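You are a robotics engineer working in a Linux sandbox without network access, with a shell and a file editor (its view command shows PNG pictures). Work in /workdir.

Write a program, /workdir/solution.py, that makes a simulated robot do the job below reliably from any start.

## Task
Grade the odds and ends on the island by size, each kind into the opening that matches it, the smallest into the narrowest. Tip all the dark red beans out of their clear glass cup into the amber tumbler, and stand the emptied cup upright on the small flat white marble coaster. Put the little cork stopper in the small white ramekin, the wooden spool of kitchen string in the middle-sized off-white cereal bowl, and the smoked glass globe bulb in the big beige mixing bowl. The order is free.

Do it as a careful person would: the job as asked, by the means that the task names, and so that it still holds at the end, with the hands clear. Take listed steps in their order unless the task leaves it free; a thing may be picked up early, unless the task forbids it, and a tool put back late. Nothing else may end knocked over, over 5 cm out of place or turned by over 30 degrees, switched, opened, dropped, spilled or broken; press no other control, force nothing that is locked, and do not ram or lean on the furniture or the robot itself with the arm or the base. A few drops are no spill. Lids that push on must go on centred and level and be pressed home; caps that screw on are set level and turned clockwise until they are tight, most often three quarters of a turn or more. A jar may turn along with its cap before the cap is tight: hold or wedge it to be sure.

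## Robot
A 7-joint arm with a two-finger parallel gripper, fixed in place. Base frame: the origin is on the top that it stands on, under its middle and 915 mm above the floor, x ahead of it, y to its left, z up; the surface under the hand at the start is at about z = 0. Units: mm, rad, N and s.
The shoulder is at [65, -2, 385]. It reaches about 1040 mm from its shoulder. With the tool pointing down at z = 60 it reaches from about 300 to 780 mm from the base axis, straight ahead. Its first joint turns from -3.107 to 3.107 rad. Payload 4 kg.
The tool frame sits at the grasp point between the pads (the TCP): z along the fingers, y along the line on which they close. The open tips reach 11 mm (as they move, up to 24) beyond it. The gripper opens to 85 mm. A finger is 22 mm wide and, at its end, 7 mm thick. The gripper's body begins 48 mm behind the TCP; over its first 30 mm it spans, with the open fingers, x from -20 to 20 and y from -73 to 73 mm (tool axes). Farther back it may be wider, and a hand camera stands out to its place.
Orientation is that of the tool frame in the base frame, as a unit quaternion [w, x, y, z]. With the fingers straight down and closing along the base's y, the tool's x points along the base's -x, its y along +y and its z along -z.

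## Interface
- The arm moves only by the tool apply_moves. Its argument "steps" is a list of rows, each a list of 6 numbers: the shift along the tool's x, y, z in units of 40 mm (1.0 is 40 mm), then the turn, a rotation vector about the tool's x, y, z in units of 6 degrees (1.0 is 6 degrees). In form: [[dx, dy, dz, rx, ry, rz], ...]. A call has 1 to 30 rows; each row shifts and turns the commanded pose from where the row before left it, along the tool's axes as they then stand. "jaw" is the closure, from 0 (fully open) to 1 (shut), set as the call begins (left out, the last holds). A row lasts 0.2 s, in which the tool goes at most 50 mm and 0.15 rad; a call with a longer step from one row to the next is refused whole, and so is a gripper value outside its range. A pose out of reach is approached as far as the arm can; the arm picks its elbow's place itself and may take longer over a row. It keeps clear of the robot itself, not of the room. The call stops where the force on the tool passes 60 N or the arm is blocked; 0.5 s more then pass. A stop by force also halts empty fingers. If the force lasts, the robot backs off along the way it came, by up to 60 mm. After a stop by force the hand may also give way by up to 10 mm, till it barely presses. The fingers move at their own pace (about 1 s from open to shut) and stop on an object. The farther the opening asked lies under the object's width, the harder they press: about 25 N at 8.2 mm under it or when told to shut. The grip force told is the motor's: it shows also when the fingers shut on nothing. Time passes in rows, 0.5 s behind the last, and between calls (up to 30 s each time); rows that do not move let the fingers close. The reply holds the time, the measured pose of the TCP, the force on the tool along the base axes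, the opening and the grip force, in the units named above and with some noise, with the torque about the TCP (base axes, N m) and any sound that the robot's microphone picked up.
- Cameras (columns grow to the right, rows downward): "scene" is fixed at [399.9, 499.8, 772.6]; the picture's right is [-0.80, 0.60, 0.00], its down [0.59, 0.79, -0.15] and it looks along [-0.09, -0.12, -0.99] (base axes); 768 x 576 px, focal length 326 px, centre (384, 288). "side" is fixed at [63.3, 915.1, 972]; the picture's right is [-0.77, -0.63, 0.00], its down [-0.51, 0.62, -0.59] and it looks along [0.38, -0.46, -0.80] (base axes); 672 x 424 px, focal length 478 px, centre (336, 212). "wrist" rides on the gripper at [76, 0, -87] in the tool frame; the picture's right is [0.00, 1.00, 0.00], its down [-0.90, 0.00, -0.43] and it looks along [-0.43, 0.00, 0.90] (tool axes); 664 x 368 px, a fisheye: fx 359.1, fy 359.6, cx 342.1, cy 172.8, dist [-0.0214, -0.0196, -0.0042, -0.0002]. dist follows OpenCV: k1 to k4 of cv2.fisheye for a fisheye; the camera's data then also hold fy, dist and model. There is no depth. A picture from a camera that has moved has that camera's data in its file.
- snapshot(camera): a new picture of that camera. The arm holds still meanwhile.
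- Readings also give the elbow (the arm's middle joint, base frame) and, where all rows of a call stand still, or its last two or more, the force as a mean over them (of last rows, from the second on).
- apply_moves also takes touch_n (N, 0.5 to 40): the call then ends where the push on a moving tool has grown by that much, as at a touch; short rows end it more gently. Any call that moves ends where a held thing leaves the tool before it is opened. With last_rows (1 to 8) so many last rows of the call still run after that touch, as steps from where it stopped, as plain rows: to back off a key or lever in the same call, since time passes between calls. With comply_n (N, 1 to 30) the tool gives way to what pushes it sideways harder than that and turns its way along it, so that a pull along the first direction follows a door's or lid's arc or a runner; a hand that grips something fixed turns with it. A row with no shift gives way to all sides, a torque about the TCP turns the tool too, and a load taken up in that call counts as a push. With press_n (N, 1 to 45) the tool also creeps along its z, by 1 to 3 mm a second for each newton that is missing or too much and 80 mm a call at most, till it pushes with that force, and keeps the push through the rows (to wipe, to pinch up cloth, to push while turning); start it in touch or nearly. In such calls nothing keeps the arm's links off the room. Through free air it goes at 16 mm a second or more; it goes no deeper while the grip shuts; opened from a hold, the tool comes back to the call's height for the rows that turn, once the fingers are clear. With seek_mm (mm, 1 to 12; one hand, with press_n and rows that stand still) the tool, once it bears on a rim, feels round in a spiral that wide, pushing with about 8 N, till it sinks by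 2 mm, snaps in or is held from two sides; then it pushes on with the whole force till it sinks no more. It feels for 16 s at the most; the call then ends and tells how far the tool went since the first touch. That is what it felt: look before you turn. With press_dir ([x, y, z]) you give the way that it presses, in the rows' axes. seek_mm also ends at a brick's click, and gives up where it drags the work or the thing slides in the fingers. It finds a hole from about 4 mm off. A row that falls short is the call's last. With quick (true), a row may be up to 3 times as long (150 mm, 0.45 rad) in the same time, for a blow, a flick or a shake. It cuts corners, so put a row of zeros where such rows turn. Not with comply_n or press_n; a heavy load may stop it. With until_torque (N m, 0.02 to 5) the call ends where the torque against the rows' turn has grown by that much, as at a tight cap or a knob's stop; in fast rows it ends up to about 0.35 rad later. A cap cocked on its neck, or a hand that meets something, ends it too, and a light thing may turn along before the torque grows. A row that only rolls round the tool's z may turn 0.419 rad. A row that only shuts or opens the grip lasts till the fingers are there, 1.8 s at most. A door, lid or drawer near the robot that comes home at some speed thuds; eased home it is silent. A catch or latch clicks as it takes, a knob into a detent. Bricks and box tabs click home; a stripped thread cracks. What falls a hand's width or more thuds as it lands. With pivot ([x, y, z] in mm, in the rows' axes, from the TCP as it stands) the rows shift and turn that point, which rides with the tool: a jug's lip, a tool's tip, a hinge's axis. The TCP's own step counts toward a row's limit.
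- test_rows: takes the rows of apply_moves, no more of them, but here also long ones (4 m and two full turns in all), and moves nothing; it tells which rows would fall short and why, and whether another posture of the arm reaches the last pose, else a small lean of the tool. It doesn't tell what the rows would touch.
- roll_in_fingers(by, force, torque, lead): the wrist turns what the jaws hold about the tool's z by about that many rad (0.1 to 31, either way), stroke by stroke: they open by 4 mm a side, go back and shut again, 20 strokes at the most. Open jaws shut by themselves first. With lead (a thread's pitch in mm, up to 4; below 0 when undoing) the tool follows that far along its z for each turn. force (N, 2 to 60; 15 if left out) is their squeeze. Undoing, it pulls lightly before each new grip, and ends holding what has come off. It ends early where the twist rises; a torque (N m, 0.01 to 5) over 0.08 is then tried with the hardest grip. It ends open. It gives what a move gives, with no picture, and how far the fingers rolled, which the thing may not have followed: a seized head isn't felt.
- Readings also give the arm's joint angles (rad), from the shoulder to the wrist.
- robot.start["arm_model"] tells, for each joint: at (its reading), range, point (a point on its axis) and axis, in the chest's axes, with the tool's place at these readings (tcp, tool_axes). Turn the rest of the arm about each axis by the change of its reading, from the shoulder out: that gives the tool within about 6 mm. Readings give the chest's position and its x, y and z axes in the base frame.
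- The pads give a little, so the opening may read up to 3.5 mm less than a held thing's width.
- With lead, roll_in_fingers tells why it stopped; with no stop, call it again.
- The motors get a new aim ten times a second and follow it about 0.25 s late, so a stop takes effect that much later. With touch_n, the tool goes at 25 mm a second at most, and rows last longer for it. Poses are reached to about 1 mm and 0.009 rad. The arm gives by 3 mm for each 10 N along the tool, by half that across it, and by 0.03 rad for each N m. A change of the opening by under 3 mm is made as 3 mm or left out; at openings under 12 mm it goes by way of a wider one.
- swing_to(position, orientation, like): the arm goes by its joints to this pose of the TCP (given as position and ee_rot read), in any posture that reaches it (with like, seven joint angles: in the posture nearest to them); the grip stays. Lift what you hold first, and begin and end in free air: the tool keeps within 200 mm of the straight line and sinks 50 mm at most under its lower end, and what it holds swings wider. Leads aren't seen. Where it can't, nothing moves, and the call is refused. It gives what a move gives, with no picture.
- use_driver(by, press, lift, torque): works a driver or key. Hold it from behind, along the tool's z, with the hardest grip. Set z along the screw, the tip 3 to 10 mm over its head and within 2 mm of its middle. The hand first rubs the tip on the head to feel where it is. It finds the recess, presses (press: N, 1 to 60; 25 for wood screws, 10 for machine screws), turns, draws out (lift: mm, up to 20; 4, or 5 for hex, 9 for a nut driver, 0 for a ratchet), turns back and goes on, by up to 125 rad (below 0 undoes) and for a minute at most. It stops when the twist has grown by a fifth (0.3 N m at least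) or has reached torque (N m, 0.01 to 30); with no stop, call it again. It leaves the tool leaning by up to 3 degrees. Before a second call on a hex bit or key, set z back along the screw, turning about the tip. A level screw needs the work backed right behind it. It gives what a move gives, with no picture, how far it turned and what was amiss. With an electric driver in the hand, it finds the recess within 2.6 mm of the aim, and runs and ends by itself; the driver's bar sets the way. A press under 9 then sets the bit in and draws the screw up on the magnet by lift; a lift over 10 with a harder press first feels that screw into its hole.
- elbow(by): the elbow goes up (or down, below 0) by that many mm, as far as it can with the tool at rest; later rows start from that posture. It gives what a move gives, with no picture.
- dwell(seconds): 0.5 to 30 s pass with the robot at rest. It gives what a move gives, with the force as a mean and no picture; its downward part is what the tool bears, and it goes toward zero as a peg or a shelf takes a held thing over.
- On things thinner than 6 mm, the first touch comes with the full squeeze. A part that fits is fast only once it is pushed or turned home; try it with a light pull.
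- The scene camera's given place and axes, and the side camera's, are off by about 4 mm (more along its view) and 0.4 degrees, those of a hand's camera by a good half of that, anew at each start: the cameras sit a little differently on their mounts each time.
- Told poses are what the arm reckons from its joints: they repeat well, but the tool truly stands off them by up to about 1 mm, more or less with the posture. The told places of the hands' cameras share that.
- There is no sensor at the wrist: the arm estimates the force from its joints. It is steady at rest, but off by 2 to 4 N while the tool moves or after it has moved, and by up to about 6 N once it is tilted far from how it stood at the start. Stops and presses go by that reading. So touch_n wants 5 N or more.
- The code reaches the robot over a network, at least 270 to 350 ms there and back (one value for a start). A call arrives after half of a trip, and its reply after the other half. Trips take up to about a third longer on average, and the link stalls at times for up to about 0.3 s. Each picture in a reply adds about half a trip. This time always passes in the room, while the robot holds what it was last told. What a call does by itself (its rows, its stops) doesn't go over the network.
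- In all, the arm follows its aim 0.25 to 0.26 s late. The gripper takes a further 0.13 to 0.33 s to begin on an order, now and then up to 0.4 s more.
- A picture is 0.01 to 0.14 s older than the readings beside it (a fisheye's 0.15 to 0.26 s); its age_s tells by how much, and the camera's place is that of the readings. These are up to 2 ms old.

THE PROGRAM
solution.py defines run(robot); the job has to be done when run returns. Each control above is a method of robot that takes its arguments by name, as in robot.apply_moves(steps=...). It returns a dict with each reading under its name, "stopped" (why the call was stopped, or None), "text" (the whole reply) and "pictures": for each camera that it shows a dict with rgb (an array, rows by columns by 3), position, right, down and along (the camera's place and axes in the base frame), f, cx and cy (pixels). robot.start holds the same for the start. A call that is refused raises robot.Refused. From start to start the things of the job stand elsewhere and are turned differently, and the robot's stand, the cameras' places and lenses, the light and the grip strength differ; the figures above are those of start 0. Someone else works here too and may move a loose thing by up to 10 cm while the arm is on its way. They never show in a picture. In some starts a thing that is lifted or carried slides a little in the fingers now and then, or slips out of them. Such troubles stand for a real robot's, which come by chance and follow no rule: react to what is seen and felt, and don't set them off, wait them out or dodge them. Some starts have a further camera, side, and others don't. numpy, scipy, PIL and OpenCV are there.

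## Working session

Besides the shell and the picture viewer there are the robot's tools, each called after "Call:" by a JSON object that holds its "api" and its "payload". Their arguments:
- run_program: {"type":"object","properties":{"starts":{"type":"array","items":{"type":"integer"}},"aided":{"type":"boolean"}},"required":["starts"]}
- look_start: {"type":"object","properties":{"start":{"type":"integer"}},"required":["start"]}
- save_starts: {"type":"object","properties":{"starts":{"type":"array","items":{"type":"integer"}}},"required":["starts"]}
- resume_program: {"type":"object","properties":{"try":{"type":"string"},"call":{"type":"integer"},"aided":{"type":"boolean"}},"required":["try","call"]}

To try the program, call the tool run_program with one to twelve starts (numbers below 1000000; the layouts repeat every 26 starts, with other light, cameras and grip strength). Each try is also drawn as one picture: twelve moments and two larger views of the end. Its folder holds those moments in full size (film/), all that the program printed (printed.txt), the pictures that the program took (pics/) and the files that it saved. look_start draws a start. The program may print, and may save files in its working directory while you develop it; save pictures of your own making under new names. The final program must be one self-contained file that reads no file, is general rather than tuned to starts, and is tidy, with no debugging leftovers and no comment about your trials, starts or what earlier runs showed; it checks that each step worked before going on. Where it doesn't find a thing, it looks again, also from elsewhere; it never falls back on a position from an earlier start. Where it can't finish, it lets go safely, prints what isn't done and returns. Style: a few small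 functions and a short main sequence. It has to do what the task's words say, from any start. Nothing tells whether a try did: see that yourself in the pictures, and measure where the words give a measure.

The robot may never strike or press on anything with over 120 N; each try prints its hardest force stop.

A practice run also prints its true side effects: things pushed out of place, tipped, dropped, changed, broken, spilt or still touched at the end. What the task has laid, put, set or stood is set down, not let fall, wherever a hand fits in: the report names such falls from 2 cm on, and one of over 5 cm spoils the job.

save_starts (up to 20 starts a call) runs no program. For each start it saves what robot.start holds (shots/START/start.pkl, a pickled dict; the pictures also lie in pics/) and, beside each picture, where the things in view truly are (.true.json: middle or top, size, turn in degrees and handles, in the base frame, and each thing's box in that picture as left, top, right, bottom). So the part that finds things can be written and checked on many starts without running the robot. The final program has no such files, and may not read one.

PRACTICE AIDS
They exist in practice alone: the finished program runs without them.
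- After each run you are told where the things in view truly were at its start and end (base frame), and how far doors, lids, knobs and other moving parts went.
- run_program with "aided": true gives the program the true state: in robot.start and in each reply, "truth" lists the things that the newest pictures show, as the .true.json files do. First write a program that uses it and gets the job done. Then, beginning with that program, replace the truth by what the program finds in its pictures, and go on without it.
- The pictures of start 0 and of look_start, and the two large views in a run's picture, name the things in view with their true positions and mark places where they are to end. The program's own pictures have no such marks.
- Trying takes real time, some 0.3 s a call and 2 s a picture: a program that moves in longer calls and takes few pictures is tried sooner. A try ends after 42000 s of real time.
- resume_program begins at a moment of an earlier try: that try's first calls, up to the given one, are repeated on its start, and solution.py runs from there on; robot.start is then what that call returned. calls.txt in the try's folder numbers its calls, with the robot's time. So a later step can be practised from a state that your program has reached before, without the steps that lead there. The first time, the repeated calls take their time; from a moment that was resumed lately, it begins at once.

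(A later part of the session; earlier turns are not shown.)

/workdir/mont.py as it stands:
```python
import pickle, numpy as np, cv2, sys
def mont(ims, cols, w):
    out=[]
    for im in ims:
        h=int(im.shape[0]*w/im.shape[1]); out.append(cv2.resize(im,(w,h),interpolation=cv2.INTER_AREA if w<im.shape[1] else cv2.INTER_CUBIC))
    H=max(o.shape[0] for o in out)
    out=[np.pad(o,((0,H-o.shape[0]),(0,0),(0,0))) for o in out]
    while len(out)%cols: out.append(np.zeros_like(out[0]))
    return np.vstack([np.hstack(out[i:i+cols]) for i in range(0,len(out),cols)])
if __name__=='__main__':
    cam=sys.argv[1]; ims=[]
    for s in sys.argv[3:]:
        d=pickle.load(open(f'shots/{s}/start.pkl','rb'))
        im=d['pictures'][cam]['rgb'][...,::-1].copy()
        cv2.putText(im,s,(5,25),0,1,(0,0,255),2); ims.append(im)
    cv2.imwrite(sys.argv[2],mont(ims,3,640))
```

View /workdir/v/a.png

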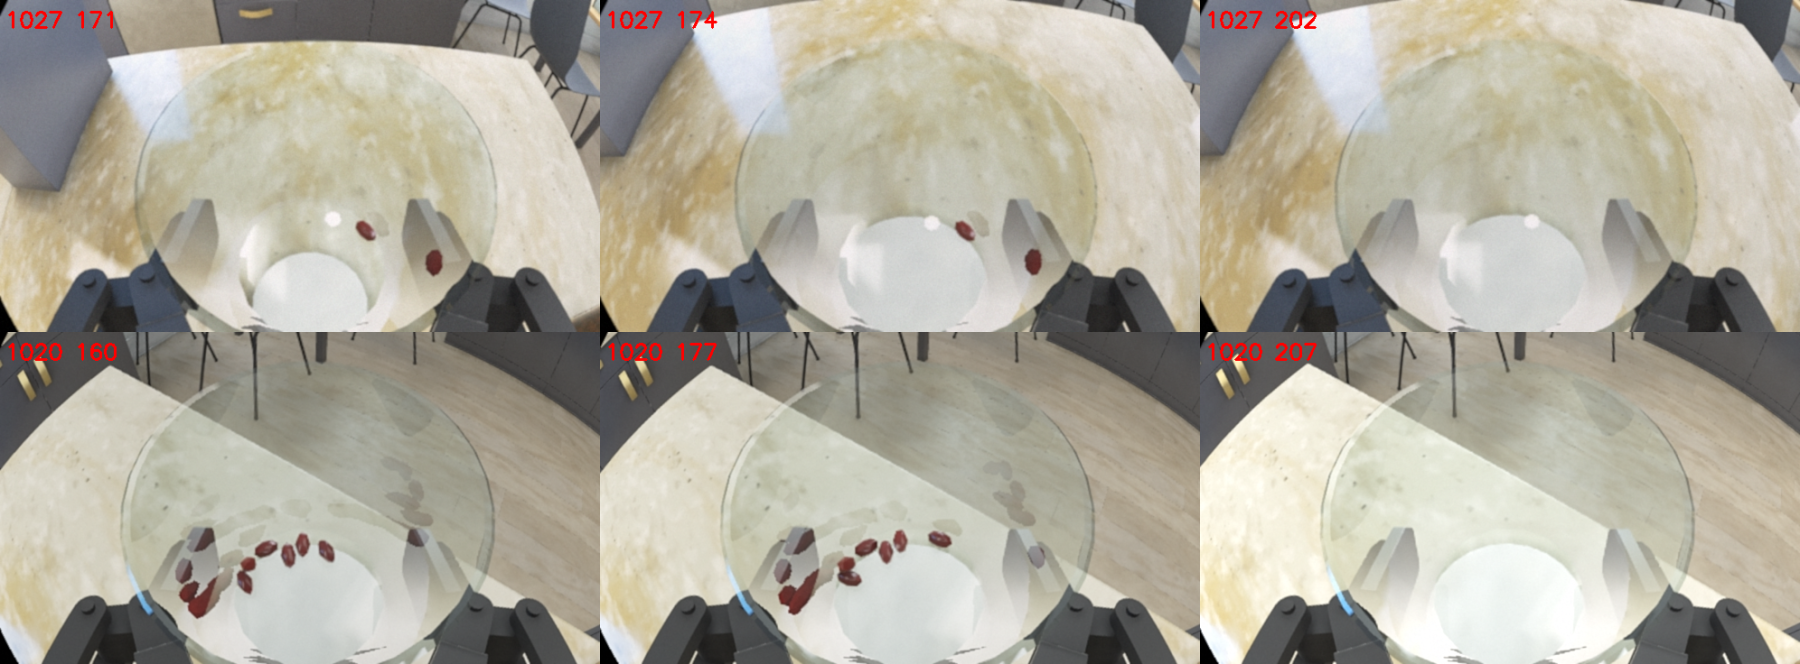

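Call:
{"api": "run_program", "payload": {"starts": [1038,1039,20417,31552,47003,58219,63771,74106,85548,96030,107295,218884]}}

```text
start 1038: the program ran to its end; ended at 379 s after 152 calls; force stops 0; side effects: none; picture: runs/039_start1038/film.png
truly, at the start (base frame, mm): bean cup middle [731.0, 603.0, 50.0], turned 154.0 degrees; amber tumbler middle [638.0, 532.0, 50.0], turned -77.0 degrees; marble coaster middle [854.0, 365.0, 4.0], turned -101.0 degrees; cork stopper middle [610.0, 433.0, 17.0], turned 6.0 degrees; ramekin middle [564.0, 161.0, 20.0], turned 154.0 degrees; kitchen string spool middle [547.0, 344.0, 30.0], turned 153.0 degrees; cereal bowl middle [467.0, 59.0, 30.0], turned 46.0 degrees; smoked globe bulb middle [292.0, 602.0, 44.0], turned -33.0 degrees; mixing bowl middle [325.0, 256.0, 45.0], turned -43.0 degrees
truly, at the end (base frame, mm): bean cup middle [854.0, 366.0, 58.0], turned 135.0 degrees; amber tumbler middle [638.0, 532.0, 50.0], turned -77.0 degrees; marble coaster middle [854.0, 365.0, 4.0], turned -101.0 degrees; cork stopper middle [565.0, 161.0, 24.0], turned -5.0 degrees; ramekin middle [564.0, 161.0, 20.0], turned 154.0 degrees; kitchen string spool middle [466.0, 58.0, 37.0], turned 126.0 degrees; cereal bowl middle [467.0, 59.0, 30.0], turned 46.0 degrees; smoked globe bulb middle [340.0, 255.0, 51.0], turned 46.0 degrees; mixing bowl middle [325.0, 256.0, 45.0], turned -43.0 degrees
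truly, parts that move: baking cabinet right drawer slides from 0 (shut) to 460 (open) mm: 0 at the start, 0 to 0 on the way, 0 at the end
bean cup: the coaster is not where it was

start 1039: the program ran to its end; ended at 372 s after 154 calls; force stops 0; side effects: none; picture: runs/039_start1039/film.png
truly, at the start (base frame, mm): bean cup middle [746.0, -220.0, 50.0], turned 19.0 degrees; amber tumbler middle [709.0, -349.0, 50.0], turned 130.0 degrees; marble coaster middle [879.0, -127.0, 4.0], turned 93.0 degrees; cork stopper middle [629.0, -64.0, 17.0], turned 163.0 degrees; ramekin middle [451.0, -365.0, 20.0], turned -98.0 degrees; kitchen string spool middle [748.0, 15.0, 30.0], turned -42.0 degrees; cereal bowl middle [259.0, -338.0, 30.0], turned -96.0 degrees; smoked globe bulb middle [619.0, 144.0, 44.0], turned -84.0 degrees; mixing bowl middle [373.0, -101.0, 45.0], turned -94.0 degrees; slotted wooden block middle [268.0, 112.0, 85.0], turned -94.0 degrees
truly, at the end (base frame, mm): bean cup middle [881.0, -127.0, 58.0], turned 47.0 degrees; amber tumbler middle [709.0, -349.0, 50.0], turned 130.0 degrees; marble coaster middle [879.0, -127.0, 4.0], turned 93.0 degrees; cork stopper middle [450.0, -365.0, 24.0], turned 127.0 degrees; ramekin middle [451.0, -365.0, 20.0], turned -98.0 degrees; kitchen string spool middle [258.0, -339.0, 37.0], turned -99.0 degrees; cereal bowl middle [259.0, -338.0, 30.0], turned -96.0 degrees; smoked globe bulb middle [383.0, -116.0, 53.0], turned -27.0 degrees; mixing bowl middle [373.0, -101.0, 45.0], turned -94.0 degrees
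truly, parts that move: baking cabinet right drawer slides from 0 (shut) to 460 (open) mm: 0 at the start, 0 to 0 on the way, 0 at the end
spool: the spool is not where it was

start 20417: the program ran to its end; ended at 329 s after 123 calls; force stops 0; side effects: none; picture: runs/039_start20417/film.png
truly, at the start (base frame, mm): bean cup middle [885.0, -100.0, 50.0], turned -180.0 degrees; amber tumbler middle [582.0, -336.0, 50.0], turned 84.0 degrees; marble coaster middle [793.0, -265.0, 4.0], turned 106.0 degrees; cork stopper middle [653.0, -209.0, 17.0], turned -79.0 degrees; ramekin middle [556.0, -465.0, 20.0], turned 140.0 degrees; kitchen string spool middle [820.0, 59.0, 30.0], turned 5.0 degrees; cereal bowl middle [381.0, -427.0, 30.0], turned 161.0 degrees; smoked globe bulb middle [630.0, 133.0, 44.0], turned -76.0 degrees; mixing bowl middle [337.0, -190.0, 45.0], turned -92.0 degrees; slotted wooden block middle [287.0, 53.0, 85.0], turned -86.0 degrees
truly, at the end (base frame, mm): bean cup middle [791.0, -264.0, 58.0], turned 168.0 degrees; amber tumbler middle [582.0, -336.0, 50.0], turned 84.0 degrees; marble coaster middle [793.0, -265.0, 4.0], turned 106.0 degrees; cork stopper middle [556.0, -465.0, 24.0], turned -103.0 degrees; ramekin middle [556.0, -465.0, 20.0], turned 140.0 degrees; kitchen string spool middle [381.0, -428.0, 37.0], turned -52.0 degrees; cereal bowl middle [381.0, -427.0, 30.0], turned 161.0 degrees; smoked globe bulb middle [324.0, -185.0, 51.0], turned -138.0 degrees; mixing bowl middle [337.0, -190.0, 45.0], turned -92.0 degrees
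truly, parts that move: baking cabinet right drawer slides from 0 (shut) to 460 (open) mm: 0 at the start, 0 to 0 on the way, 0 at the end

start 31552: the program ran to its end; ended at 316 s after 124 calls; force stops 0; side effects: none; picture: runs/039_start31552/film.png
truly, at the start (base frame, mm): bean cup middle [728.0, 18.0, 50.0], turned -18.0 degrees; amber tumbler middle [435.0, -289.0, 50.0], turned 13.0 degrees; marble coaster middle [868.0, -384.0, 4.0], turned 113.0 degrees; cork stopper middle [501.0, -230.0, 17.0], turned -92.0 degrees; ramekin middle [533.0, -416.0, 20.0], turned -107.0 degrees; kitchen string spool middle [434.0, 66.0, 30.0], turned 94.0 degrees; cereal bowl middle [313.0, -397.0, 30.0], turned 85.0 degrees; smoked globe bulb middle [560.0, 157.0, 44.0], turned -79.0 degrees; mixing bowl middle [339.0, -111.0, 45.0], turned -89.0 degrees
truly, at the end (base frame, mm): bean cup middle [869.0, -385.0, 58.0], turned -14.0 degrees; amber tumbler middle [435.0, -289.0, 50.0], turned 13.0 degrees; marble coaster middle [868.0, -384.0, 4.0], turned 113.0 degrees; cork stopper middle [531.0, -416.0, 24.0], turned -47.0 degrees; ramekin middle [533.0, -416.0, 20.0], turned -107.0 degrees; kitchen string spool middle [311.0, -398.0, 37.0], turned 9.0 degrees; cereal bowl middle [313.0, -397.0, 30.0], turned 85.0 degrees; smoked globe bulb middle [332.0, -104.0, 51.0], turned -154.0 degrees; mixing bowl middle [339.0, -111.0, 45.0], turned -89.0 degrees
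truly, parts that move: baking cabinet right drawer slides from 0 (shut) to 460 (open) mm: 0 at the start, 0 to 0 on the way, 0 at the end

start 47003: the program ran to its end; ended at 326 s after 124 calls; force stops 0; side effects: none; picture: runs/039_start47003/film.png
truly, at the start (base frame, mm): bean cup middle [637.0, 785.0, 50.0], turned 43.0 degrees; amber tumbler middle [599.0, 353.0, 50.0], turned -35.0 degrees; marble coaster middle [567.0, 661.0, 4.0], turned 79.0 degrees; cork stopper middle [677.0, 393.0, 17.0], turned 129.0 degrees; ramekin middle [558.0, 240.0, 20.0], turned -39.0 degrees; kitchen string spool middle [474.0, 455.0, 30.0], turned -24.0 degrees; cereal bowl middle [437.0, 124.0, 30.0], turned -121.0 degrees; smoked globe bulb middle [230.0, 684.0, 44.0], turned -31.0 degrees; mixing bowl middle [310.0, 312.0, 45.0], turned 42.0 degrees
truly, at the end (base frame, mm): bean cup middle [568.0, 662.0, 58.0], turned 43.0 degrees; amber tumbler middle [599.0, 353.0, 50.0], turned -35.0 degrees; marble coaster middle [567.0, 661.0, 4.0], turned 79.0 degrees; cork stopper middle [558.0, 240.0, 24.0], turned 92.0 degrees; ramekin middle [558.0, 240.0, 20.0], turned -39.0 degrees; kitchen string spool middle [437.0, 125.0, 37.0], turned -49.0 degrees; cereal bowl middle [437.0, 124.0, 30.0], turned -121.0 degrees; smoked globe bulb middle [323.0, 312.0, 51.0], turned 52.0 degrees; mixing bowl middle [310.0, 312.0, 45.0], turned 42.0 degrees
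truly, parts that move: baking cabinet right drawer slides from 0 (shut) to 460 (open) mm: 0 at the start, 0 to 0 on the way, 0 at the end

start 58219: the program ran to its end; ended at 1688 s after 789 calls; force stops 0; side effects: none; picture: runs/039_start58219/film.png
truly, at the start (base frame, mm): bean cup middle [746.0, 570.0, 50.0], turned -138.0 degrees; amber tumbler middle [494.0, 150.0, 50.0], turned -143.0 degrees; marble coaster middle [747.0, 431.0, 4.0], turned 36.0 degrees; cork stopper middle [513.0, 295.0, 17.0], turned -32.0 degrees; ramekin middle [595.0, 93.0, 20.0], turned 153.0 degrees; kitchen string spool middle [542.0, 430.0, 30.0], turned 176.0 degrees; cereal bowl middle [392.0, 9.0, 30.0], turned -148.0 degrees; smoked globe bulb middle [339.0, 623.0, 44.0], turned -40.0 degrees; mixing bowl middle [336.0, 276.0, 45.0], turned -50.0 degrees
truly, at the end (base frame, mm): bean cup middle [758.0, 437.0, 58.0], turned -142.0 degrees; amber tumbler middle [494.0, 150.0, 50.0], turned -143.0 degrees; marble coaster middle [747.0, 431.0, 4.0], turned 36.0 degrees; cork stopper middle [594.0, 92.0, 24.0], turned -54.0 degrees; ramekin middle [595.0, 93.0, 20.0], turned 153.0 degrees; kitchen string spool middle [392.0, 9.0, 37.0], turned 128.0 degrees; cereal bowl middle [392.0, 9.0, 30.0], turned -148.0 degrees; smoked globe bulb middle [358.0, 282.0, 53.0], turned 41.0 degrees; mixing bowl middle [336.0, 276.0, 45.0], turned -50.0 degrees; tea towel middle [382.0, -289.0, 3.0], its own corners [[400.0, -455.0, 1.0], [405.0, -453.0, 3.0], [398.0, -446.0, 4.0], [395.0, -446.0, 5.0]], 27% lying open
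truly, parts that move: baking cabinet right drawer slides from 0 (shut) to 460 (open) mm: 0 at the start, 0 to 0 on the way, 0 at the end
bean cup: the cup stands over the coaster's edge
bean cup: the coaster is not to be seen
bean cup: the coaster is not to be seen
bean cup: the coaster is not to be seen
bean cup: the coaster is not to be seen
bean cup: the coaster is not to be seen
bean cup: the coaster is not to be seen
bean cup: the coaster is not to be seen
bean cup: the coaster is not to be seen
bean cup: the coaster is not to be seen
not done: the bean cup is not in its place (coaster)

start 63771: the program ran to its end; ended at 393 s after 158 calls; force stops 0; side effects: glass was pushed out of place; picture: runs/039_start63771/film.png
truly, at the start (base frame, mm): bean cup middle [571.0, 291.0, 50.0], turned -126.0 degrees; amber tumbler middle [792.0, 171.0, 50.0], turned -138.0 degrees; marble coaster middle [878.0, 465.0, 4.0], turned -78.0 degrees; cork stopper middle [770.0, 236.0, 17.0], turned 144.0 degrees; ramekin middle [642.0, 129.0, 20.0], turned 160.0 degrees; kitchen string spool middle [466.0, 480.0, 30.0], turned -9.0 degrees; cereal bowl middle [464.0, 38.0, 30.0], turned -38.0 degrees; smoked globe bulb middle [358.0, 590.0, 44.0], turned -41.0 degrees; mixing bowl middle [349.0, 243.0, 45.0], turned -50.0 degrees
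truly, at the end (base frame, mm): bean cup middle [878.0, 464.0, 58.0], turned -166.0 degrees; amber tumbler middle [697.0, 185.0, 50.0], turned -141.0 degrees; marble coaster middle [878.0, 465.0, 4.0], turned -78.0 degrees; cork stopper middle [642.0, 131.0, 24.0], turned 158.0 degrees; ramekin middle [642.0, 129.0, 20.0], turned 160.0 degrees; kitchen string spool middle [464.0, 38.0, 37.0], turned -54.0 degrees; cereal bowl middle [464.0, 38.0, 30.0], turned -38.0 degrees; smoked globe bulb middle [364.0, 239.0, 51.0], turned 42.0 degrees; mixing bowl middle [349.0, 243.0, 45.0], turned -50.0 degrees
truly, parts that move: baking cabinet right drawer slides from 0 (shut) to 460 (open) mm: 0 at the start, 0 to 0 on the way, 0 at the end
cork: a move was cut short (stopped in row 4: the force on the tool changed by as much as was asked; the commanded pose now lies on the row's line, as far along as the tool got)

start 74106: the program ran to its end; ended at 340 s after 139 calls; force stops 0; side effects: none; picture: runs/039_start74106/film.png
truly, at the start (base frame, mm): bean cup middle [928.0, -113.0, 50.0], turned -176.0 degrees; amber tumbler middle [459.0, -487.0, 50.0], turned 73.0 degrees; marble coaster middle [717.0, -422.0, 4.0], turned -159.0 degrees; cork stopper middle [654.0, -287.0, 17.0], turned -103.0 degrees; ramekin middle [535.0, -362.0, 20.0], turned -160.0 degrees; kitchen string spool middle [759.0, 29.0, 30.0], turned -113.0 degrees; cereal bowl middle [284.0, -469.0, 30.0], turned 119.0 degrees; smoked globe bulb middle [589.0, 122.0, 44.0], turned -77.0 degrees; mixing bowl middle [288.0, -185.0, 45.0], turned 178.0 degrees
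truly, at the end (base frame, mm): bean cup middle [717.0, -421.0, 58.0], turned 139.0 degrees; amber tumbler middle [459.0, -487.0, 50.0], turned 73.0 degrees; marble coaster middle [717.0, -422.0, 4.0], turned -159.0 degrees; cork stopper middle [535.0, -361.0, 24.0], turned -115.0 degrees; ramekin middle [535.0, -362.0, 20.0], turned -160.0 degrees; kitchen string spool middle [283.0, -469.0, 37.0], turned -180.0 degrees; cereal bowl middle [284.0, -469.0, 30.0], turned 119.0 degrees; smoked globe bulb middle [276.0, -177.0, 51.0], turned -168.0 degrees; mixing bowl middle [288.0, -185.0, 45.0], turned 178.0 degrees
truly, parts that move: baking cabinet right drawer slides from 0 (shut) to 460 (open) mm: 0 at the start, 0 to 0 on the way, 0 at the end
spool: the amber tumbler is not where it was

start 85548: the program ran to its end; ended at 492 s after 210 calls; force stops 0; side effects: none; picture: runs/039_start85548/film.png
truly, at the start (base frame, mm): bean cup middle [831.0, 56.0, 50.0], turned -125.0 degrees; amber tumbler middle [534.0, -172.0, 50.0], turned 145.0 degrees; marble coaster middle [863.0, -296.0, 4.0], turned 111.0 degrees; cork stopper middle [740.0, -303.0, 17.0], turned 129.0 degrees; ramekin middle [607.0, -441.0, 20.0], turned 4.0 degrees; kitchen string spool middle [524.0, 7.0, 30.0], turned -85.0 degrees; cereal bowl middle [440.0, -414.0, 30.0], turned -60.0 degrees; smoked globe bulb middle [580.0, 152.0, 44.0], turned -79.0 degrees; mixing bowl middle [309.0, -181.0, 45.0], turned -169.0 degrees; slotted wooden block middle [233.0, 89.0, 85.0], turned -89.0 degrees
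truly, at the end (base frame, mm): bean cup middle [865.0, -297.0, 58.0], turned -150.0 degrees; amber tumbler middle [534.0, -172.0, 50.0], turned 145.0 degrees; marble coaster middle [863.0, -296.0, 4.0], turned 111.0 degrees; cork stopper middle [607.0, -441.0, 18.0], turned -154.0 degrees; ramekin middle [607.0, -441.0, 20.0], turned 4.0 degrees; kitchen string spool middle [441.0, -414.0, 37.0], turned -69.0 degrees; cereal bowl middle [440.0, -414.0, 30.0], turned -60.0 degrees; smoked globe bulb middle [296.0, -179.0, 51.0], turned -149.0 degrees; mixing bowl middle [309.0, -181.0, 45.0], turned -169.0 degrees
spool: the spool is not where it was
cork: a move was cut short (stopped in row 6: the held thing left the tool; the commanded pose is now the measured one)
bean cup: the cup has slid too far in the fingers to be tipped

start 96030: the program ran to its end; ended at 555 s after 224 calls; force stops 0; side effects: none; picture: runs/039_start96030/film.png
truly, at the start (base frame, mm): bean cup middle [493.0, 457.0, 50.0], turned 4.0 degrees; amber tumbler middle [846.0, 512.0, 50.0], turned -20.0 degrees; marble coaster middle [709.0, 618.0, 4.0], turned -31.0 degrees; cork stopper middle [617.0, 438.0, 17.0], turned -44.0 degrees; ramekin middle [555.0, 294.0, 20.0], turned 50.0 degrees; kitchen string spool middle [355.0, 503.0, 30.0], turned -155.0 degrees; cereal bowl middle [426.0, 63.0, 30.0], turned 120.0 degrees; smoked globe bulb middle [273.0, 662.0, 44.0], turned -31.0 degrees; mixing bowl middle [319.0, 318.0, 45.0], turned -41.0 degrees
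truly, at the end (base frame, mm): bean cup middle [710.0, 621.0, 58.0], turned 83.0 degrees; amber tumbler middle [846.0, 512.0, 50.0], turned -20.0 degrees; marble coaster middle [709.0, 618.0, 4.0], turned -31.0 degrees; cork stopper middle [554.0, 293.0, 24.0], turned -131.0 degrees; ramekin middle [555.0, 294.0, 20.0], turned 50.0 degrees; kitchen string spool middle [425.0, 63.0, 37.0], turned 166.0 degrees; cereal bowl middle [426.0, 63.0, 30.0], turned 120.0 degrees; smoked globe bulb middle [335.0, 311.0, 47.0], turned 65.0 degrees; mixing bowl middle [319.0, 318.0, 45.0], turned -41.0 degrees
truly, parts that move: baking cabinet right drawer slides from 0 (shut) to 460 (open) mm: 0 at the start, 0 to 0 on the way, 0 at the end
bulb: a move was cut short (stopped in row 7: the held thing left the tool; the commanded pose is now the measured one)
spool: the bean cup is not where it was
bean cup: the cup has slid too far in the fingers to be tipped

start 107295: the program ran to its end; ended at 316 s after 122 calls; force stops 0; side effects: none; picture: runs/039_start107295/film.png
truly, at the start (base frame, mm): bean cup middle [571.0, 291.0, 50.0], turned -126.0 degrees; amber tumbler middle [792.0, 171.0, 50.0], turned -138.0 degrees; marble coaster middle [878.0, 465.0, 4.0], turned -78.0 degrees; cork stopper middle [770.0, 236.0, 17.0], turned 144.0 degrees; ramekin middle [642.0, 129.0, 20.0], turned 160.0 degrees; kitchen string spool middle [466.0, 480.0, 30.0], turned -9.0 degrees; cereal bowl middle [464.0, 38.0, 30.0], turned -38.0 degrees; smoked globe bulb middle [358.0, 590.0, 44.0], turned -41.0 degrees; mixing bowl middle [349.0, 243.0, 45.0], turned -50.0 degrees
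truly, at the end (base frame, mm): bean cup middle [876.0, 465.0, 58.0], turned -166.0 degrees; amber tumbler middle [792.0, 171.0, 50.0], turned -138.0 degrees; marble coaster middle [878.0, 465.0, 4.0], turned -78.0 degrees; cork stopper middle [644.0, 132.0, 24.0], turned -159.0 degrees; ramekin middle [642.0, 129.0, 20.0], turned 160.0 degrees; kitchen string spool middle [463.0, 39.0, 37.0], turned -54.0 degrees; cereal bowl middle [464.0, 38.0, 30.0], turned -38.0 degrees; smoked globe bulb middle [362.0, 238.0, 51.0], turned 43.0 degrees; mixing bowl middle [349.0, 243.0, 45.0], turned -50.0 degrees
truly, parts that move: baking cabinet right drawer slides from 0 (shut) to 460 (open) mm: 0 at the start, 0 to 0 on the way, 0 at the end

start 218884: the program ran to its end; ended at 316 s after 124 calls; force stops 0; side effects: none; picture: runs/039_start218884/film.png
truly, at the start (base frame, mm): bean cup middle [622.0, 412.0, 50.0], turned 127.0 degrees; amber tumbler middle [723.0, 230.0, 50.0], turned 113.0 degrees; marble coaster middle [722.0, 484.0, 4.0], turned -33.0 degrees; cork stopper middle [479.0, 397.0, 17.0], turned 103.0 degrees; ramekin middle [519.0, 214.0, 20.0], turned -138.0 degrees; kitchen string spool middle [339.0, 467.0, 30.0], turned 56.0 degrees; cereal bowl middle [391.0, -2.0, 30.0], turned -48.0 degrees; smoked globe bulb middle [296.0, 610.0, 44.0], turned -38.0 degrees; mixing bowl middle [300.0, 262.0, 45.0], turned -48.0 degrees
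truly, at the end (base frame, mm): bean cup middle [727.0, 493.0, 58.0], turned 159.0 degrees; amber tumbler middle [723.0, 230.0, 50.0], turned 114.0 degrees; marble coaster middle [722.0, 484.0, 4.0], turned -33.0 degrees; cork stopper middle [518.0, 214.0, 24.0], turned 85.0 degrees; ramekin middle [519.0, 214.0, 20.0], turned -138.0 degrees; kitchen string spool middle [390.0, -2.0, 37.0], turned -8.0 degrees; cereal bowl middle [391.0, -2.0, 30.0], turned -48.0 degrees; smoked globe bulb middle [313.0, 263.0, 51.0], turned 44.0 degrees; mixing bowl middle [300.0, 262.0, 45.0], turned -48.0 degrees
truly, parts that move: baking cabinet right drawer slides from 0 (shut) to 460 (open) mm: 0 at the start, 0 to 0 on the way, 0 at the end
```

```bash
cd /workdir && sed -n 66,112p runs/039_start63771/calls.txt | tr '\n' ';'; echo; ls runs/039_start63771/pics/*.png | sed 's/.*\///' | tr '\n' ' '; cat dev.py devsol.py; cat mock.py | head -60
```

```text
66 148.2 s apply_moves;67 150.5 s apply_moves;68 151.0 s snapshot;69 154.8 s apply_moves;70 155.2 s snapshot;71 157.7 s apply_moves;72 158.0 s snapshot;73 160.8 s apply_moves;74 162.6 s apply_moves;75 165.7 s apply_moves;76 167.4 s apply_moves;77 167.8 s snapshot;78 168.4 s snapshot;79 169.0 s snapshot;80 170.5 s apply_moves;81 175.5 s swing_to;82 176.7 s apply_moves;83 177.1 s snapshot;84 180.2 s apply_moves;85 180.6 s snapshot;86 182.9 s apply_moves;87 183.3 s snapshot;88 185.7 s apply_moves;89 186.0 s snapshot;90 189.6 s apply_moves;91 190.2 s snapshot;92 194.7 s apply_moves;93 195.1 s snapshot;94 197.4 s apply_moves;95 197.9 s snapshot;96 200.2 s apply_moves;97 200.7 s snapshot;98 203.1 s apply_moves;99 203.6 s snapshot;100 208.1 s apply_moves;101 208.5 s snapshot;102 209.0 s snapshot;103 209.8 s snapshot;104 229.9 s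 apply_moves;105 230.3 s snapshot;106 232.8 s apply_moves;107 233.2 s snapshot;108 237.0 s apply_moves;109 238.6 s apply_moves;110 240.9 s apply_moves;111 243.4 s apply_moves;112 244.1 s snapshot;
000_scene.png 000_side.png 000_wrist.png 001_scene.png 002_side.png 003_wrist.png 007_wrist.png 009_wrist.png 012_wrist.png 014_wrist.png 017_wrist.png 019_wrist.png 022_wrist.png 025_wrist.png 027_wrist.png 030_wrist.png 031_scene.png 032_side.png 035_wrist.png 037_wrist.png 040_wrist.png 041_scene.png 042_side.png 048_wrist.png 050_wrist.png 057_scene.png 058_side.png 066_wrist.png 068_wrist.png 071_wrist.png 078_wrist.png 080_wrist.png 086_wrist.png 089_wrist.png 091_wrist.png 097_scene.png 098_side.png 099_wrist.png 104_wrist.png 106_wrist.png 108_wrist.png 110_wrist.png 113_wrist.png 115_wrist.png 118_wrist.png 120_wrist.png 122_wrist.png 125_wrist.png 126_scene.png 127_side.png 130_wrist.png 132_wrist.png 138_wrist.png 140_wrist.png 146_wrist.png 149_wrist.png 152_wrist.png 156_wrist.png 161_wrist.png 164_wrist.png 180_wrist.png 183_wrist.png 188_wrist.png import sys,os,pickle,time,traceback
sys.path.insert(0,'/workdir')
import core
from core import *
NAMES={'bean cup':CUP,'amber tumbler':TUMBLER,'marble coaster':COASTER,'cork stopper':CORK,'ramekin':RAMEKIN,'kitchen string spool':SPOOL,'cereal bowl':CEREAL,'smoked globe bulb':BULB,'mixing bowl':MIXING}
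np.set_printoptions(precision=1,suppress=True,linewidth=200)
class Spy:
    def __init__(s,robot): s.r=robot; s.start=robot.start; s.Refused=robot.Refused; s.shots=[]; s.moves=[]; s.T={}; s.job=None; s.n=0; s.last=robot.start; s.note(robot.start)
    def note(s,r):
        for t in r.get('truth',[]):
            n=NAMES.get(t['name'])
            if not n: continue
            if n in s.T and not(s.job and s.job.held==n) and np.linalg.norm(np.subtract(t['centre'],s.T[n]['centre']))>4 and n!=getattr(s,'was',None): print('  MOVED',n,s.T[n]['centre'],t['centre'],t.get('tilt'),'tcp',s.last['position'])
            s.T[n]=t
        s.was=s.job and s.job.held
    def __getattr__(s,k):
        f=getattr(s.r,k)
        def g(**kw):
            s.n+=1
            try: r=f(**kw)
            except s.r.Refused as e: print('  REFUSED',k,str(e)[:150]); raise
            if k=='snapshot':
                who=[fr.name+str(fr.lineno) for fr in traceback.extract_stack()[:-1] if 'core' in fr.filename or 'solution' in fr.filename or fr.name=='run'][-2]
                r['arm']={a:b for a,b in s.last.items() if a not in('pictures','truth')}; s.shots.append((f'{s.n} {who}',kw['camera'],r))
            else:
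                if r.get('stopped') and 'as much as was asked' not in str(r['stopped']): print('  STOP',s.n,str(r['stopped'])[:160],r['position'],r['force'])
                for l in r['text'].split('\n'):
                    if 'sound' in l or 'heard' in l or 'thud' in l: print('  SOUND',s.n,l[:120])
                s.last=r; s.moves.append((s.n,k,{a:b for a,b in r.items() if a not in('pictures',)}))
            s.note(r); return r
        return g
def true_place(spy,n):
    t=spy.T.get(n)
    if t is None: return None
    c=np.array(t['centre'],float)
    return c+(18*heading(deg(t['yaw']+3)) if n==BULB else 0)
def run(robot,hook=None):
    sys.stdout=open('log.txt','w',buffering=1); spy=Spy(robot); t0=time.time()
    def wrap(cls,name,after):
        f=getattr(cls,name)
        def g(self,*a,**k):
            r=f(self,*a,**k); after(self,r,*a,**k); return r
        setattr(cls,name,g)
    def err(sc,n):
        p=true_place(spy,n); return '' if p is None or n not in sc.poses else round(float(apart(p,sc.place(n))))
    wrap(Job,'__init__',lambda j,r,*a: setattr(spy,'job',j))
    wrap(Scene,'survey',lambda sc,r,*a: print('survey',spy.n,{n[:4]:err(sc,n) for n in sc.poses},len(sc.clutter),sc.mount[:3,3]))
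    wrap(Scene,'look_round',lambda sc,r,n,*a: print(' round',spy.n,n,err(sc,n)))
    wrap(Scene,'confirm',lambda sc,r,n,*a,**k: print(' ok',spy.n,n,err(sc,n)))
    wrap(Arm,'jaws',lambda a,r,o: print(' jaws',spy.n,o,a.opening))
    wrap(Job,'pick',lambda j,r,n: print('picked',spy.n,n,j.arm.opening,'pitch',round(np.degrees(np.arcsin(-min(1,(j.origin@j.grip)[2,2])*.99999))),j.arm.angles))
    wrap(Job,'pour',lambda j,r: print('poured',spy.n,j.arm.angles))
    wrap(Job,'check_placed',lambda j,r,n: print('placed',spy.n,n,spy.last['t'],spy.T.get(n,{}).get('tilt'),round(float(apart(true_place(spy,n),true_place(spy,PLACE_FOR[n])))) if n in spy.T else ''))
    f0=core.rim_shift
    def rs(*a): r=f0(*a); print(' rim',spy.n,r); return r
    core.rim_shift=rs
    f1=core.coloured_area
    def ca(*a): r=f1(*a); print(' area',spy.n,round(r)); return r
    core.coloured_area=ca
    wrap(Job,'set_down',lambda j,r,goal: print(' touch',spy.n,(j.arm.pose-goal)[:3,3],j.arm.opening))
    f3=Arm.merit
    def me(a,paths,*x,**k):
        r=f3(a,paths,*x,**k); who=traceback.extract_stack()[-2].name
        if who in('travel','best_from_here') and r.max()<5: print('  low',who,spy.n,round(r.max(),1))
        return r
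    Arm.merit=me
    def sent(a,r,poses,*x,**k):
        e=(a.pose-np.reshape(poses,(-1,4,4))[-1])[:3,3]
        if not r and np.linalg.norm(e)>5: print('  off',spy.n,traceback.extract_stack()[-4].name,e,a.angles)
    wrap(Arm,'send',sent)
    W=[(0,0)]; f4=core.pour_path
    def ppath(t,g,way,*a,**k): W[0]=way; return f4(t,g,way,*a,**k)
    core.pour_path=ppath; dw=spy.dwell
    def dwell(**k):
        r=dw(**k); j=spy.job
        if j.held==CUP and CUP in spy.T: W.append((yaw(-W[0][1])@(spy.T[CUP]['centre']-(j.arm.pose@np.linalg.inv(j.grip)@frame(50*UP))[:3,3]-(spy.T[TUMBLER]['centre']-j.scene.place(TUMBLER)-50*UP))).round())
        return r
    spy.dwell=dwell
    if hook: hook(spy)
    try:
        core.run(spy); j=spy.job; a=j.arm
        print('elbow',round(min(m[2]['elbow'][2] for m in spy.moves)),[l for m in spy.moves for l in m[2]['text'].split('\n') if 'leant' in l or 'out of reach' in l and m[1]!='elbow'][:2])
        if TUMBLER in j.scene.poses:
            p=j.scene.place(TUMBLER); above=frame(p+80*UP,aim(a.bearing(p),deg(np.interp(apart(p,a.foot),(450,950),(75,40))))); vs=[]
            for aside in(-150,150,0):
                with contextlib.suppress(Setback): a.reach(above@frame((55,aside,-190)),j.scene.obstacles()); vs.append(j.scene.look())
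            places=grid(p,260,1.5); share=colour_share(vs,places+4*UP,BEANS)*(apart(places,p)>33)
            for v in vs: share=share*(apart(places+(v.pose[:3,3]-places)*100/v.pose[2,3],p)>34)
            k,lab,st,cen=cv2.connectedComponentsWithStats(np.uint8(share>.45))
            print('STRAYS',[(*(yaw(-W[0][1])@(places[lab==i].mean(0)-p))[:2].round().astype(int).tolist(),int(st[i,4]*2.25)) for i in range(1,k) if st[i,4]>8],'side',round(np.degrees(W[0][0])),*W[1:])
            if getattr(hook,'tour',0): j.scene.tour(j.scene.middle_bearing([]),0); j.scene.fixed_views()
    except Exception: traceback.print_exc(file=sys.stdout); print('CRASH',file=sys.stderr)
    finally:
        print('end',spy.last['t'],round(time.time()-t0))
        for _,c,r in spy.shots:
            p=r['pictures'][c]; r['pictures']={c:{**p,'rgb':cv2.imencode('.jpg',p['rgb'][...,::-1],[1,97])[1]}}
        pickle.dump(spy.moves,open('moves.pkl','wb'))
        pickle.dump(spy.shots,open('shots.pkl','wb'))

def drop(spy):
    f=Job.carry; done=set()
    def c(j,goal):
        if j.held in(SPOOL,CORK) and j.held not in done:
            done.add(j.held); a=j.arm; P=a.pose
            a.glide(a.drawn_in(frame(P[:3,3]-20*UP,aim(a.bearing(P[:3,3])+np.random.uniform(-.6,.6),deg(35)))),30); a.jaws(85); a.jaws(0); j.check_hold()
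        f(j,goal)
    Job.carry=c
import sys
sys.path.insert(0,'/workdir')
from dev import run
from dv import *
import traceback
def truth(s):
    T={}
    for f in glob.glob(f'shots/{s}/pics/*.true.json'):
        for t in json.load(open(f))['things']: T[t['name']]=t
    return T
class Fake:
    class Refused(Exception): pass
    def __init__(s,k):
        s.start=pickle.load(open(f'shots/{k}/start.pkl','rb')); s.m=Arm(s); s.q=s.m.angles; s.op=85; s.job=None; s.floor=None
        s.start={**s.start,**s.read()}; s.minz=1e9; s.maxj3=0; s.minslack=9; s.n=0; s.rows=0; s.sw=0; s.el=0; s.st=0
    def read(s,stopped=None):
        P,pl,_=s.m.chain(s.q); x,y,z,w=Rotation.from_matrix(P[:3,:3]).as_quat()
        return {'position':P[:3,3].tolist(),'ee_rot':[w,x,y,z],'joint angles':s.q.tolist(),'opening':s.op,'stopped':stopped,'elbow':pl[3]}
    def to(s,P):
        for _ in range(3):
            q=s.m.follow(s.q[None],P[None,None])[0][0,0]; s.q=np.clip(q,*s.m.limits.T)
            if np.allclose(q,s.q): break
        s.st=max(s.st,s.m.strain(s.q)*(s.op==74 and s.name==CUP and s.job.arm.laden))
        s.minz=min(s.minz,s.m.chain(s.q)[1][3,2]); s.maxj3=max(s.maxj3,abs(s.q[2])); s.minslack=min(s.minslack,(s.m.limits[:,1]-abs(s.q)).min())
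    def apply_moves(s,steps,jaw=None,touch_n=None):
        P=s.m.chain(s.q)[0]; s.n+=1; s.rows+=len(steps)
        if jaw is not None: s.op=max(85*(1-jaw),{CUP:74,SPOOL:57,CORK:24,BULB:64}[s.name] if jaw==1 else 0)
        for r in np.array(steps):
            P=P@frame(40*r[:3],turn(r[3:],deg(6))); s.to(P)
        return s.read('touch' if touch_n==5 else None)
    def elbow(s,by):
        P,pl,_=s.m.chain(s.q); z0=pl[3,2]; s.el+=by<0
        for _ in range(60):
            pose,pl,li=s.m.chain(s.q); J=np.concatenate([np.cross(li,pose[:3,3]-pl)/300,li],-1).T; n=np.linalg.svd(J)[2][-1]
            z=np.array([s.m.chain(s.q+k*.05*n)[1][3,2] for k in(-1,0,1)]); k=np.argmax(z*by)-1
            if k==0 or (abs(s.q+k*.05*n)>s.m.limits[:,1]).any() or abs(z[1]-z0)>abs(by): break
            s.q=s.q+k*.05*n; s.to(P)
        return s.read()
    def swing_to(s,position,orientation,like):
        w,x,y,z=orientation; s.q=np.array(like); s.sw+=1
        for _ in range(3): s.to(frame(position,Rotation.from_quat([x,y,z,w]).as_matrix()))
        return s.read()
    def dwell(s,seconds): return s.read()
def go(k,jit=0,seed=0):
    T=truth(k); W=from_truth(T.values(),{}); R=Fake(k); out=[]; rng=np.random.default_rng(seed)
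    if len(W.keys()&KINDS.keys())<9: return print(k,'incomplete',KINDS.keys()-W.keys())
    rng=np.random.default_rng(seed*100+k)
    for n in rng.permutation(list(KINDS))[:jit]:
        for _ in range(30):
            p=W[n][:3,3]+rng.uniform(40,100)*heading(rng.uniform(0,6.28))
            if all(apart(p,W[o][:3,3])>KINDS[n].radius+(KINDS[o].radius if o in KINDS else 110)+15+50*(BULB in(n,o)) for o in W if o!=n): W[n][:3,3]=p; out.append('*'+n[:4]); break
    cl=[]
    if 'block' in W:
        t=T['slotted wooden block']; W.pop('block')
        cl=[(*(np.array(t['centre'])+d*heading(deg(t['yaw'])))[:2],0,70,190) for d in(-50,0,50)]
    def survey(sc,names,needed): sc.tour(np.median([sc.arm.bearing(p[:3,3]) for p in W.values()]),0); sc.poses.update({n:W[n].copy() for n in names}); sc.clutter=cl
    Scene.survey=survey; Scene.look=lambda *a:0; Scene.confirm=lambda *a,**k:0; Scene.watch_glasses=lambda *a:0; Scene.fixed_views=lambda s:[]; Scene.settle=lambda *a:0
    core.find_things=lambda v,names,near,*a:{names[0].name:near}
    Job.follow_rim=Job.check_empty=lambda *a:0
    def cp(j,n):
        if n==CUP: j.scene.poses[CUP]=frame(j.scene.place(COASTER)+8*UP)
    Job.check_placed=cp
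    def st(j,n): R.name=n; R.job=j; out.append(n[:4]); SEE(j,n)
```

View /workdir/runs/039_start63771/film.png

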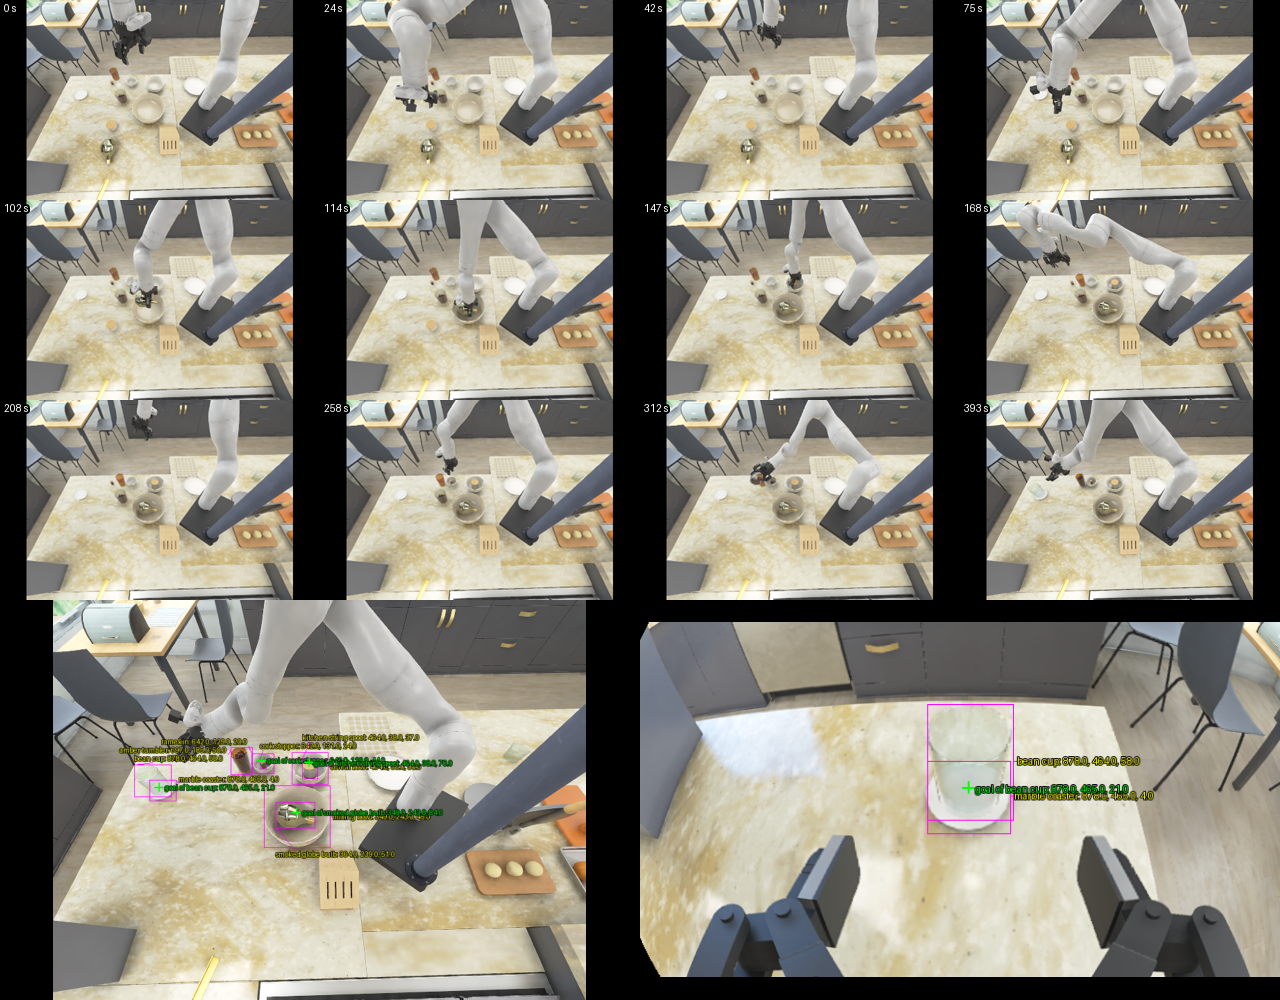

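```bash
cd /workdir && python - <<'EOF'
import cv2
from mont import mont
d='runs/039_start63771/'
ps=['pics/066_wrist.png','pics/071_wrist.png','pics/078_wrist.png','pics/086_wrist.png','pics/089_wrist.png','pics/091_wrist.png']
L=[]
for p in ps:
    im=cv2.imread(d+p); cv2.putText(im,p[5:8],(5,30),0,0.8,(0,0,255),2); L.append(im)
import glob
for p in sorted(glob.glob(d+'film/0[567]*')):
    im=cv2.imread(p); h,w=im.shape[:2]; im=im[int(h*.3):int(h*.56),int(w*.2):int(w*.56)].copy(); cv2.putText(im,p[-8:-4],(5,15),0,0.5,(0,0,255),1); L.append(im)
cv2.imwrite('v/a.png',mont(L,3,560))
EOF
ls runs/039_start63771/pics | head -12; cat runs/039_start63771/pics/091_wrist.json
```

```text
000_scene.json
000_scene.png
000_side.json
000_side.png
000_wrist.json
000_wrist.png
001_scene.json
001_scene.png
002_side.json
002_side.png
003_wrist.json
003_wrist.png
{"position": [805.1, 206.4, 197.1], "right": [-0.6631, -0.7485, -0.003], "down": [-0.7213, 0.6379, 0.2697], "along": [-0.1999, 0.181, -0.9629], "f": 359.1, "cx": 342.1, "cy": 172.8, "fy": 359.6, "dist": [-0.0214, -0.0196, -0.0042, -0.0002], "model": "fisheye", "age_s": 0.257}
```

View /workdir/v/a.png

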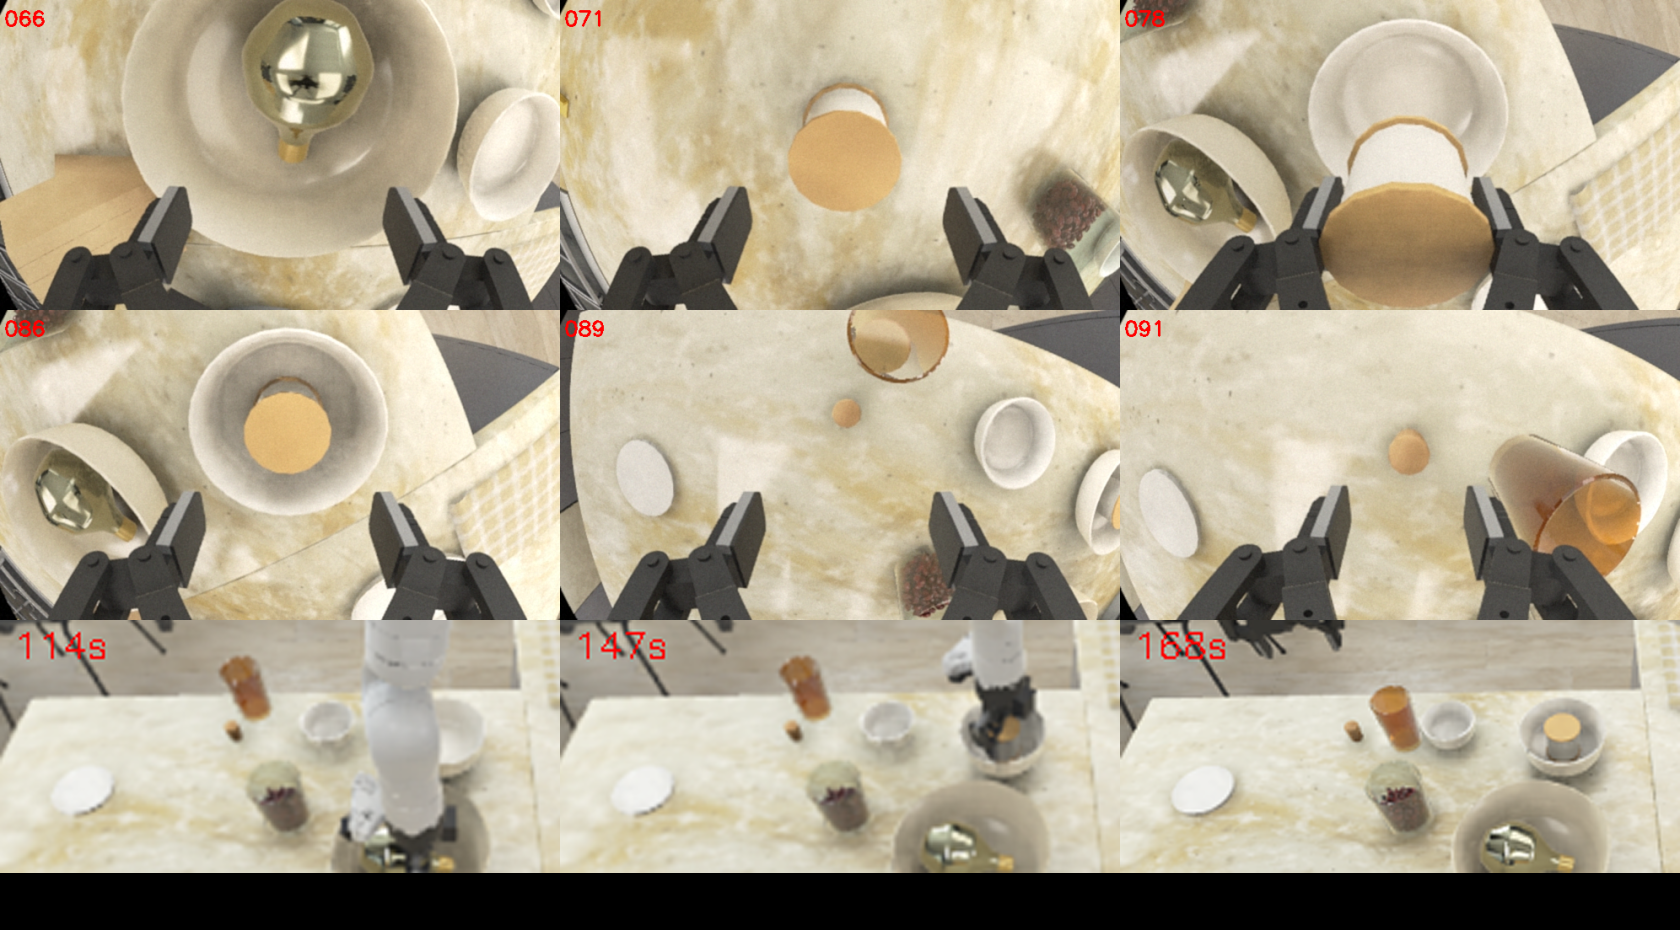

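```bash
cd /workdir && python - <<'EOF'
import cv2,glob
from mont import mont
L=[]
for s in (58219,218884):
    ps=[p for p in sorted(glob.glob(f'runs/039_start{s}/pics/*wrist.png')) if 100<int(p[-13:-10])<156]
    print([p[-13:-10] for p in ps])
    for p in ps[-6:]:
        im=cv2.imread(p); cv2.putText(im,f'{s} '+p[-13:-10],(5,30),0,0.8,(0,0,255),2); L.append(im)
cv2.imwrite('v/a.png',mont(L,3,560))
EOF
```

```text
['105', '107', '110', '114', '119', '122', '140', '142', '148', '154']
['106', '110', '112', '117', '121', '124', '143', '145', '151']
```

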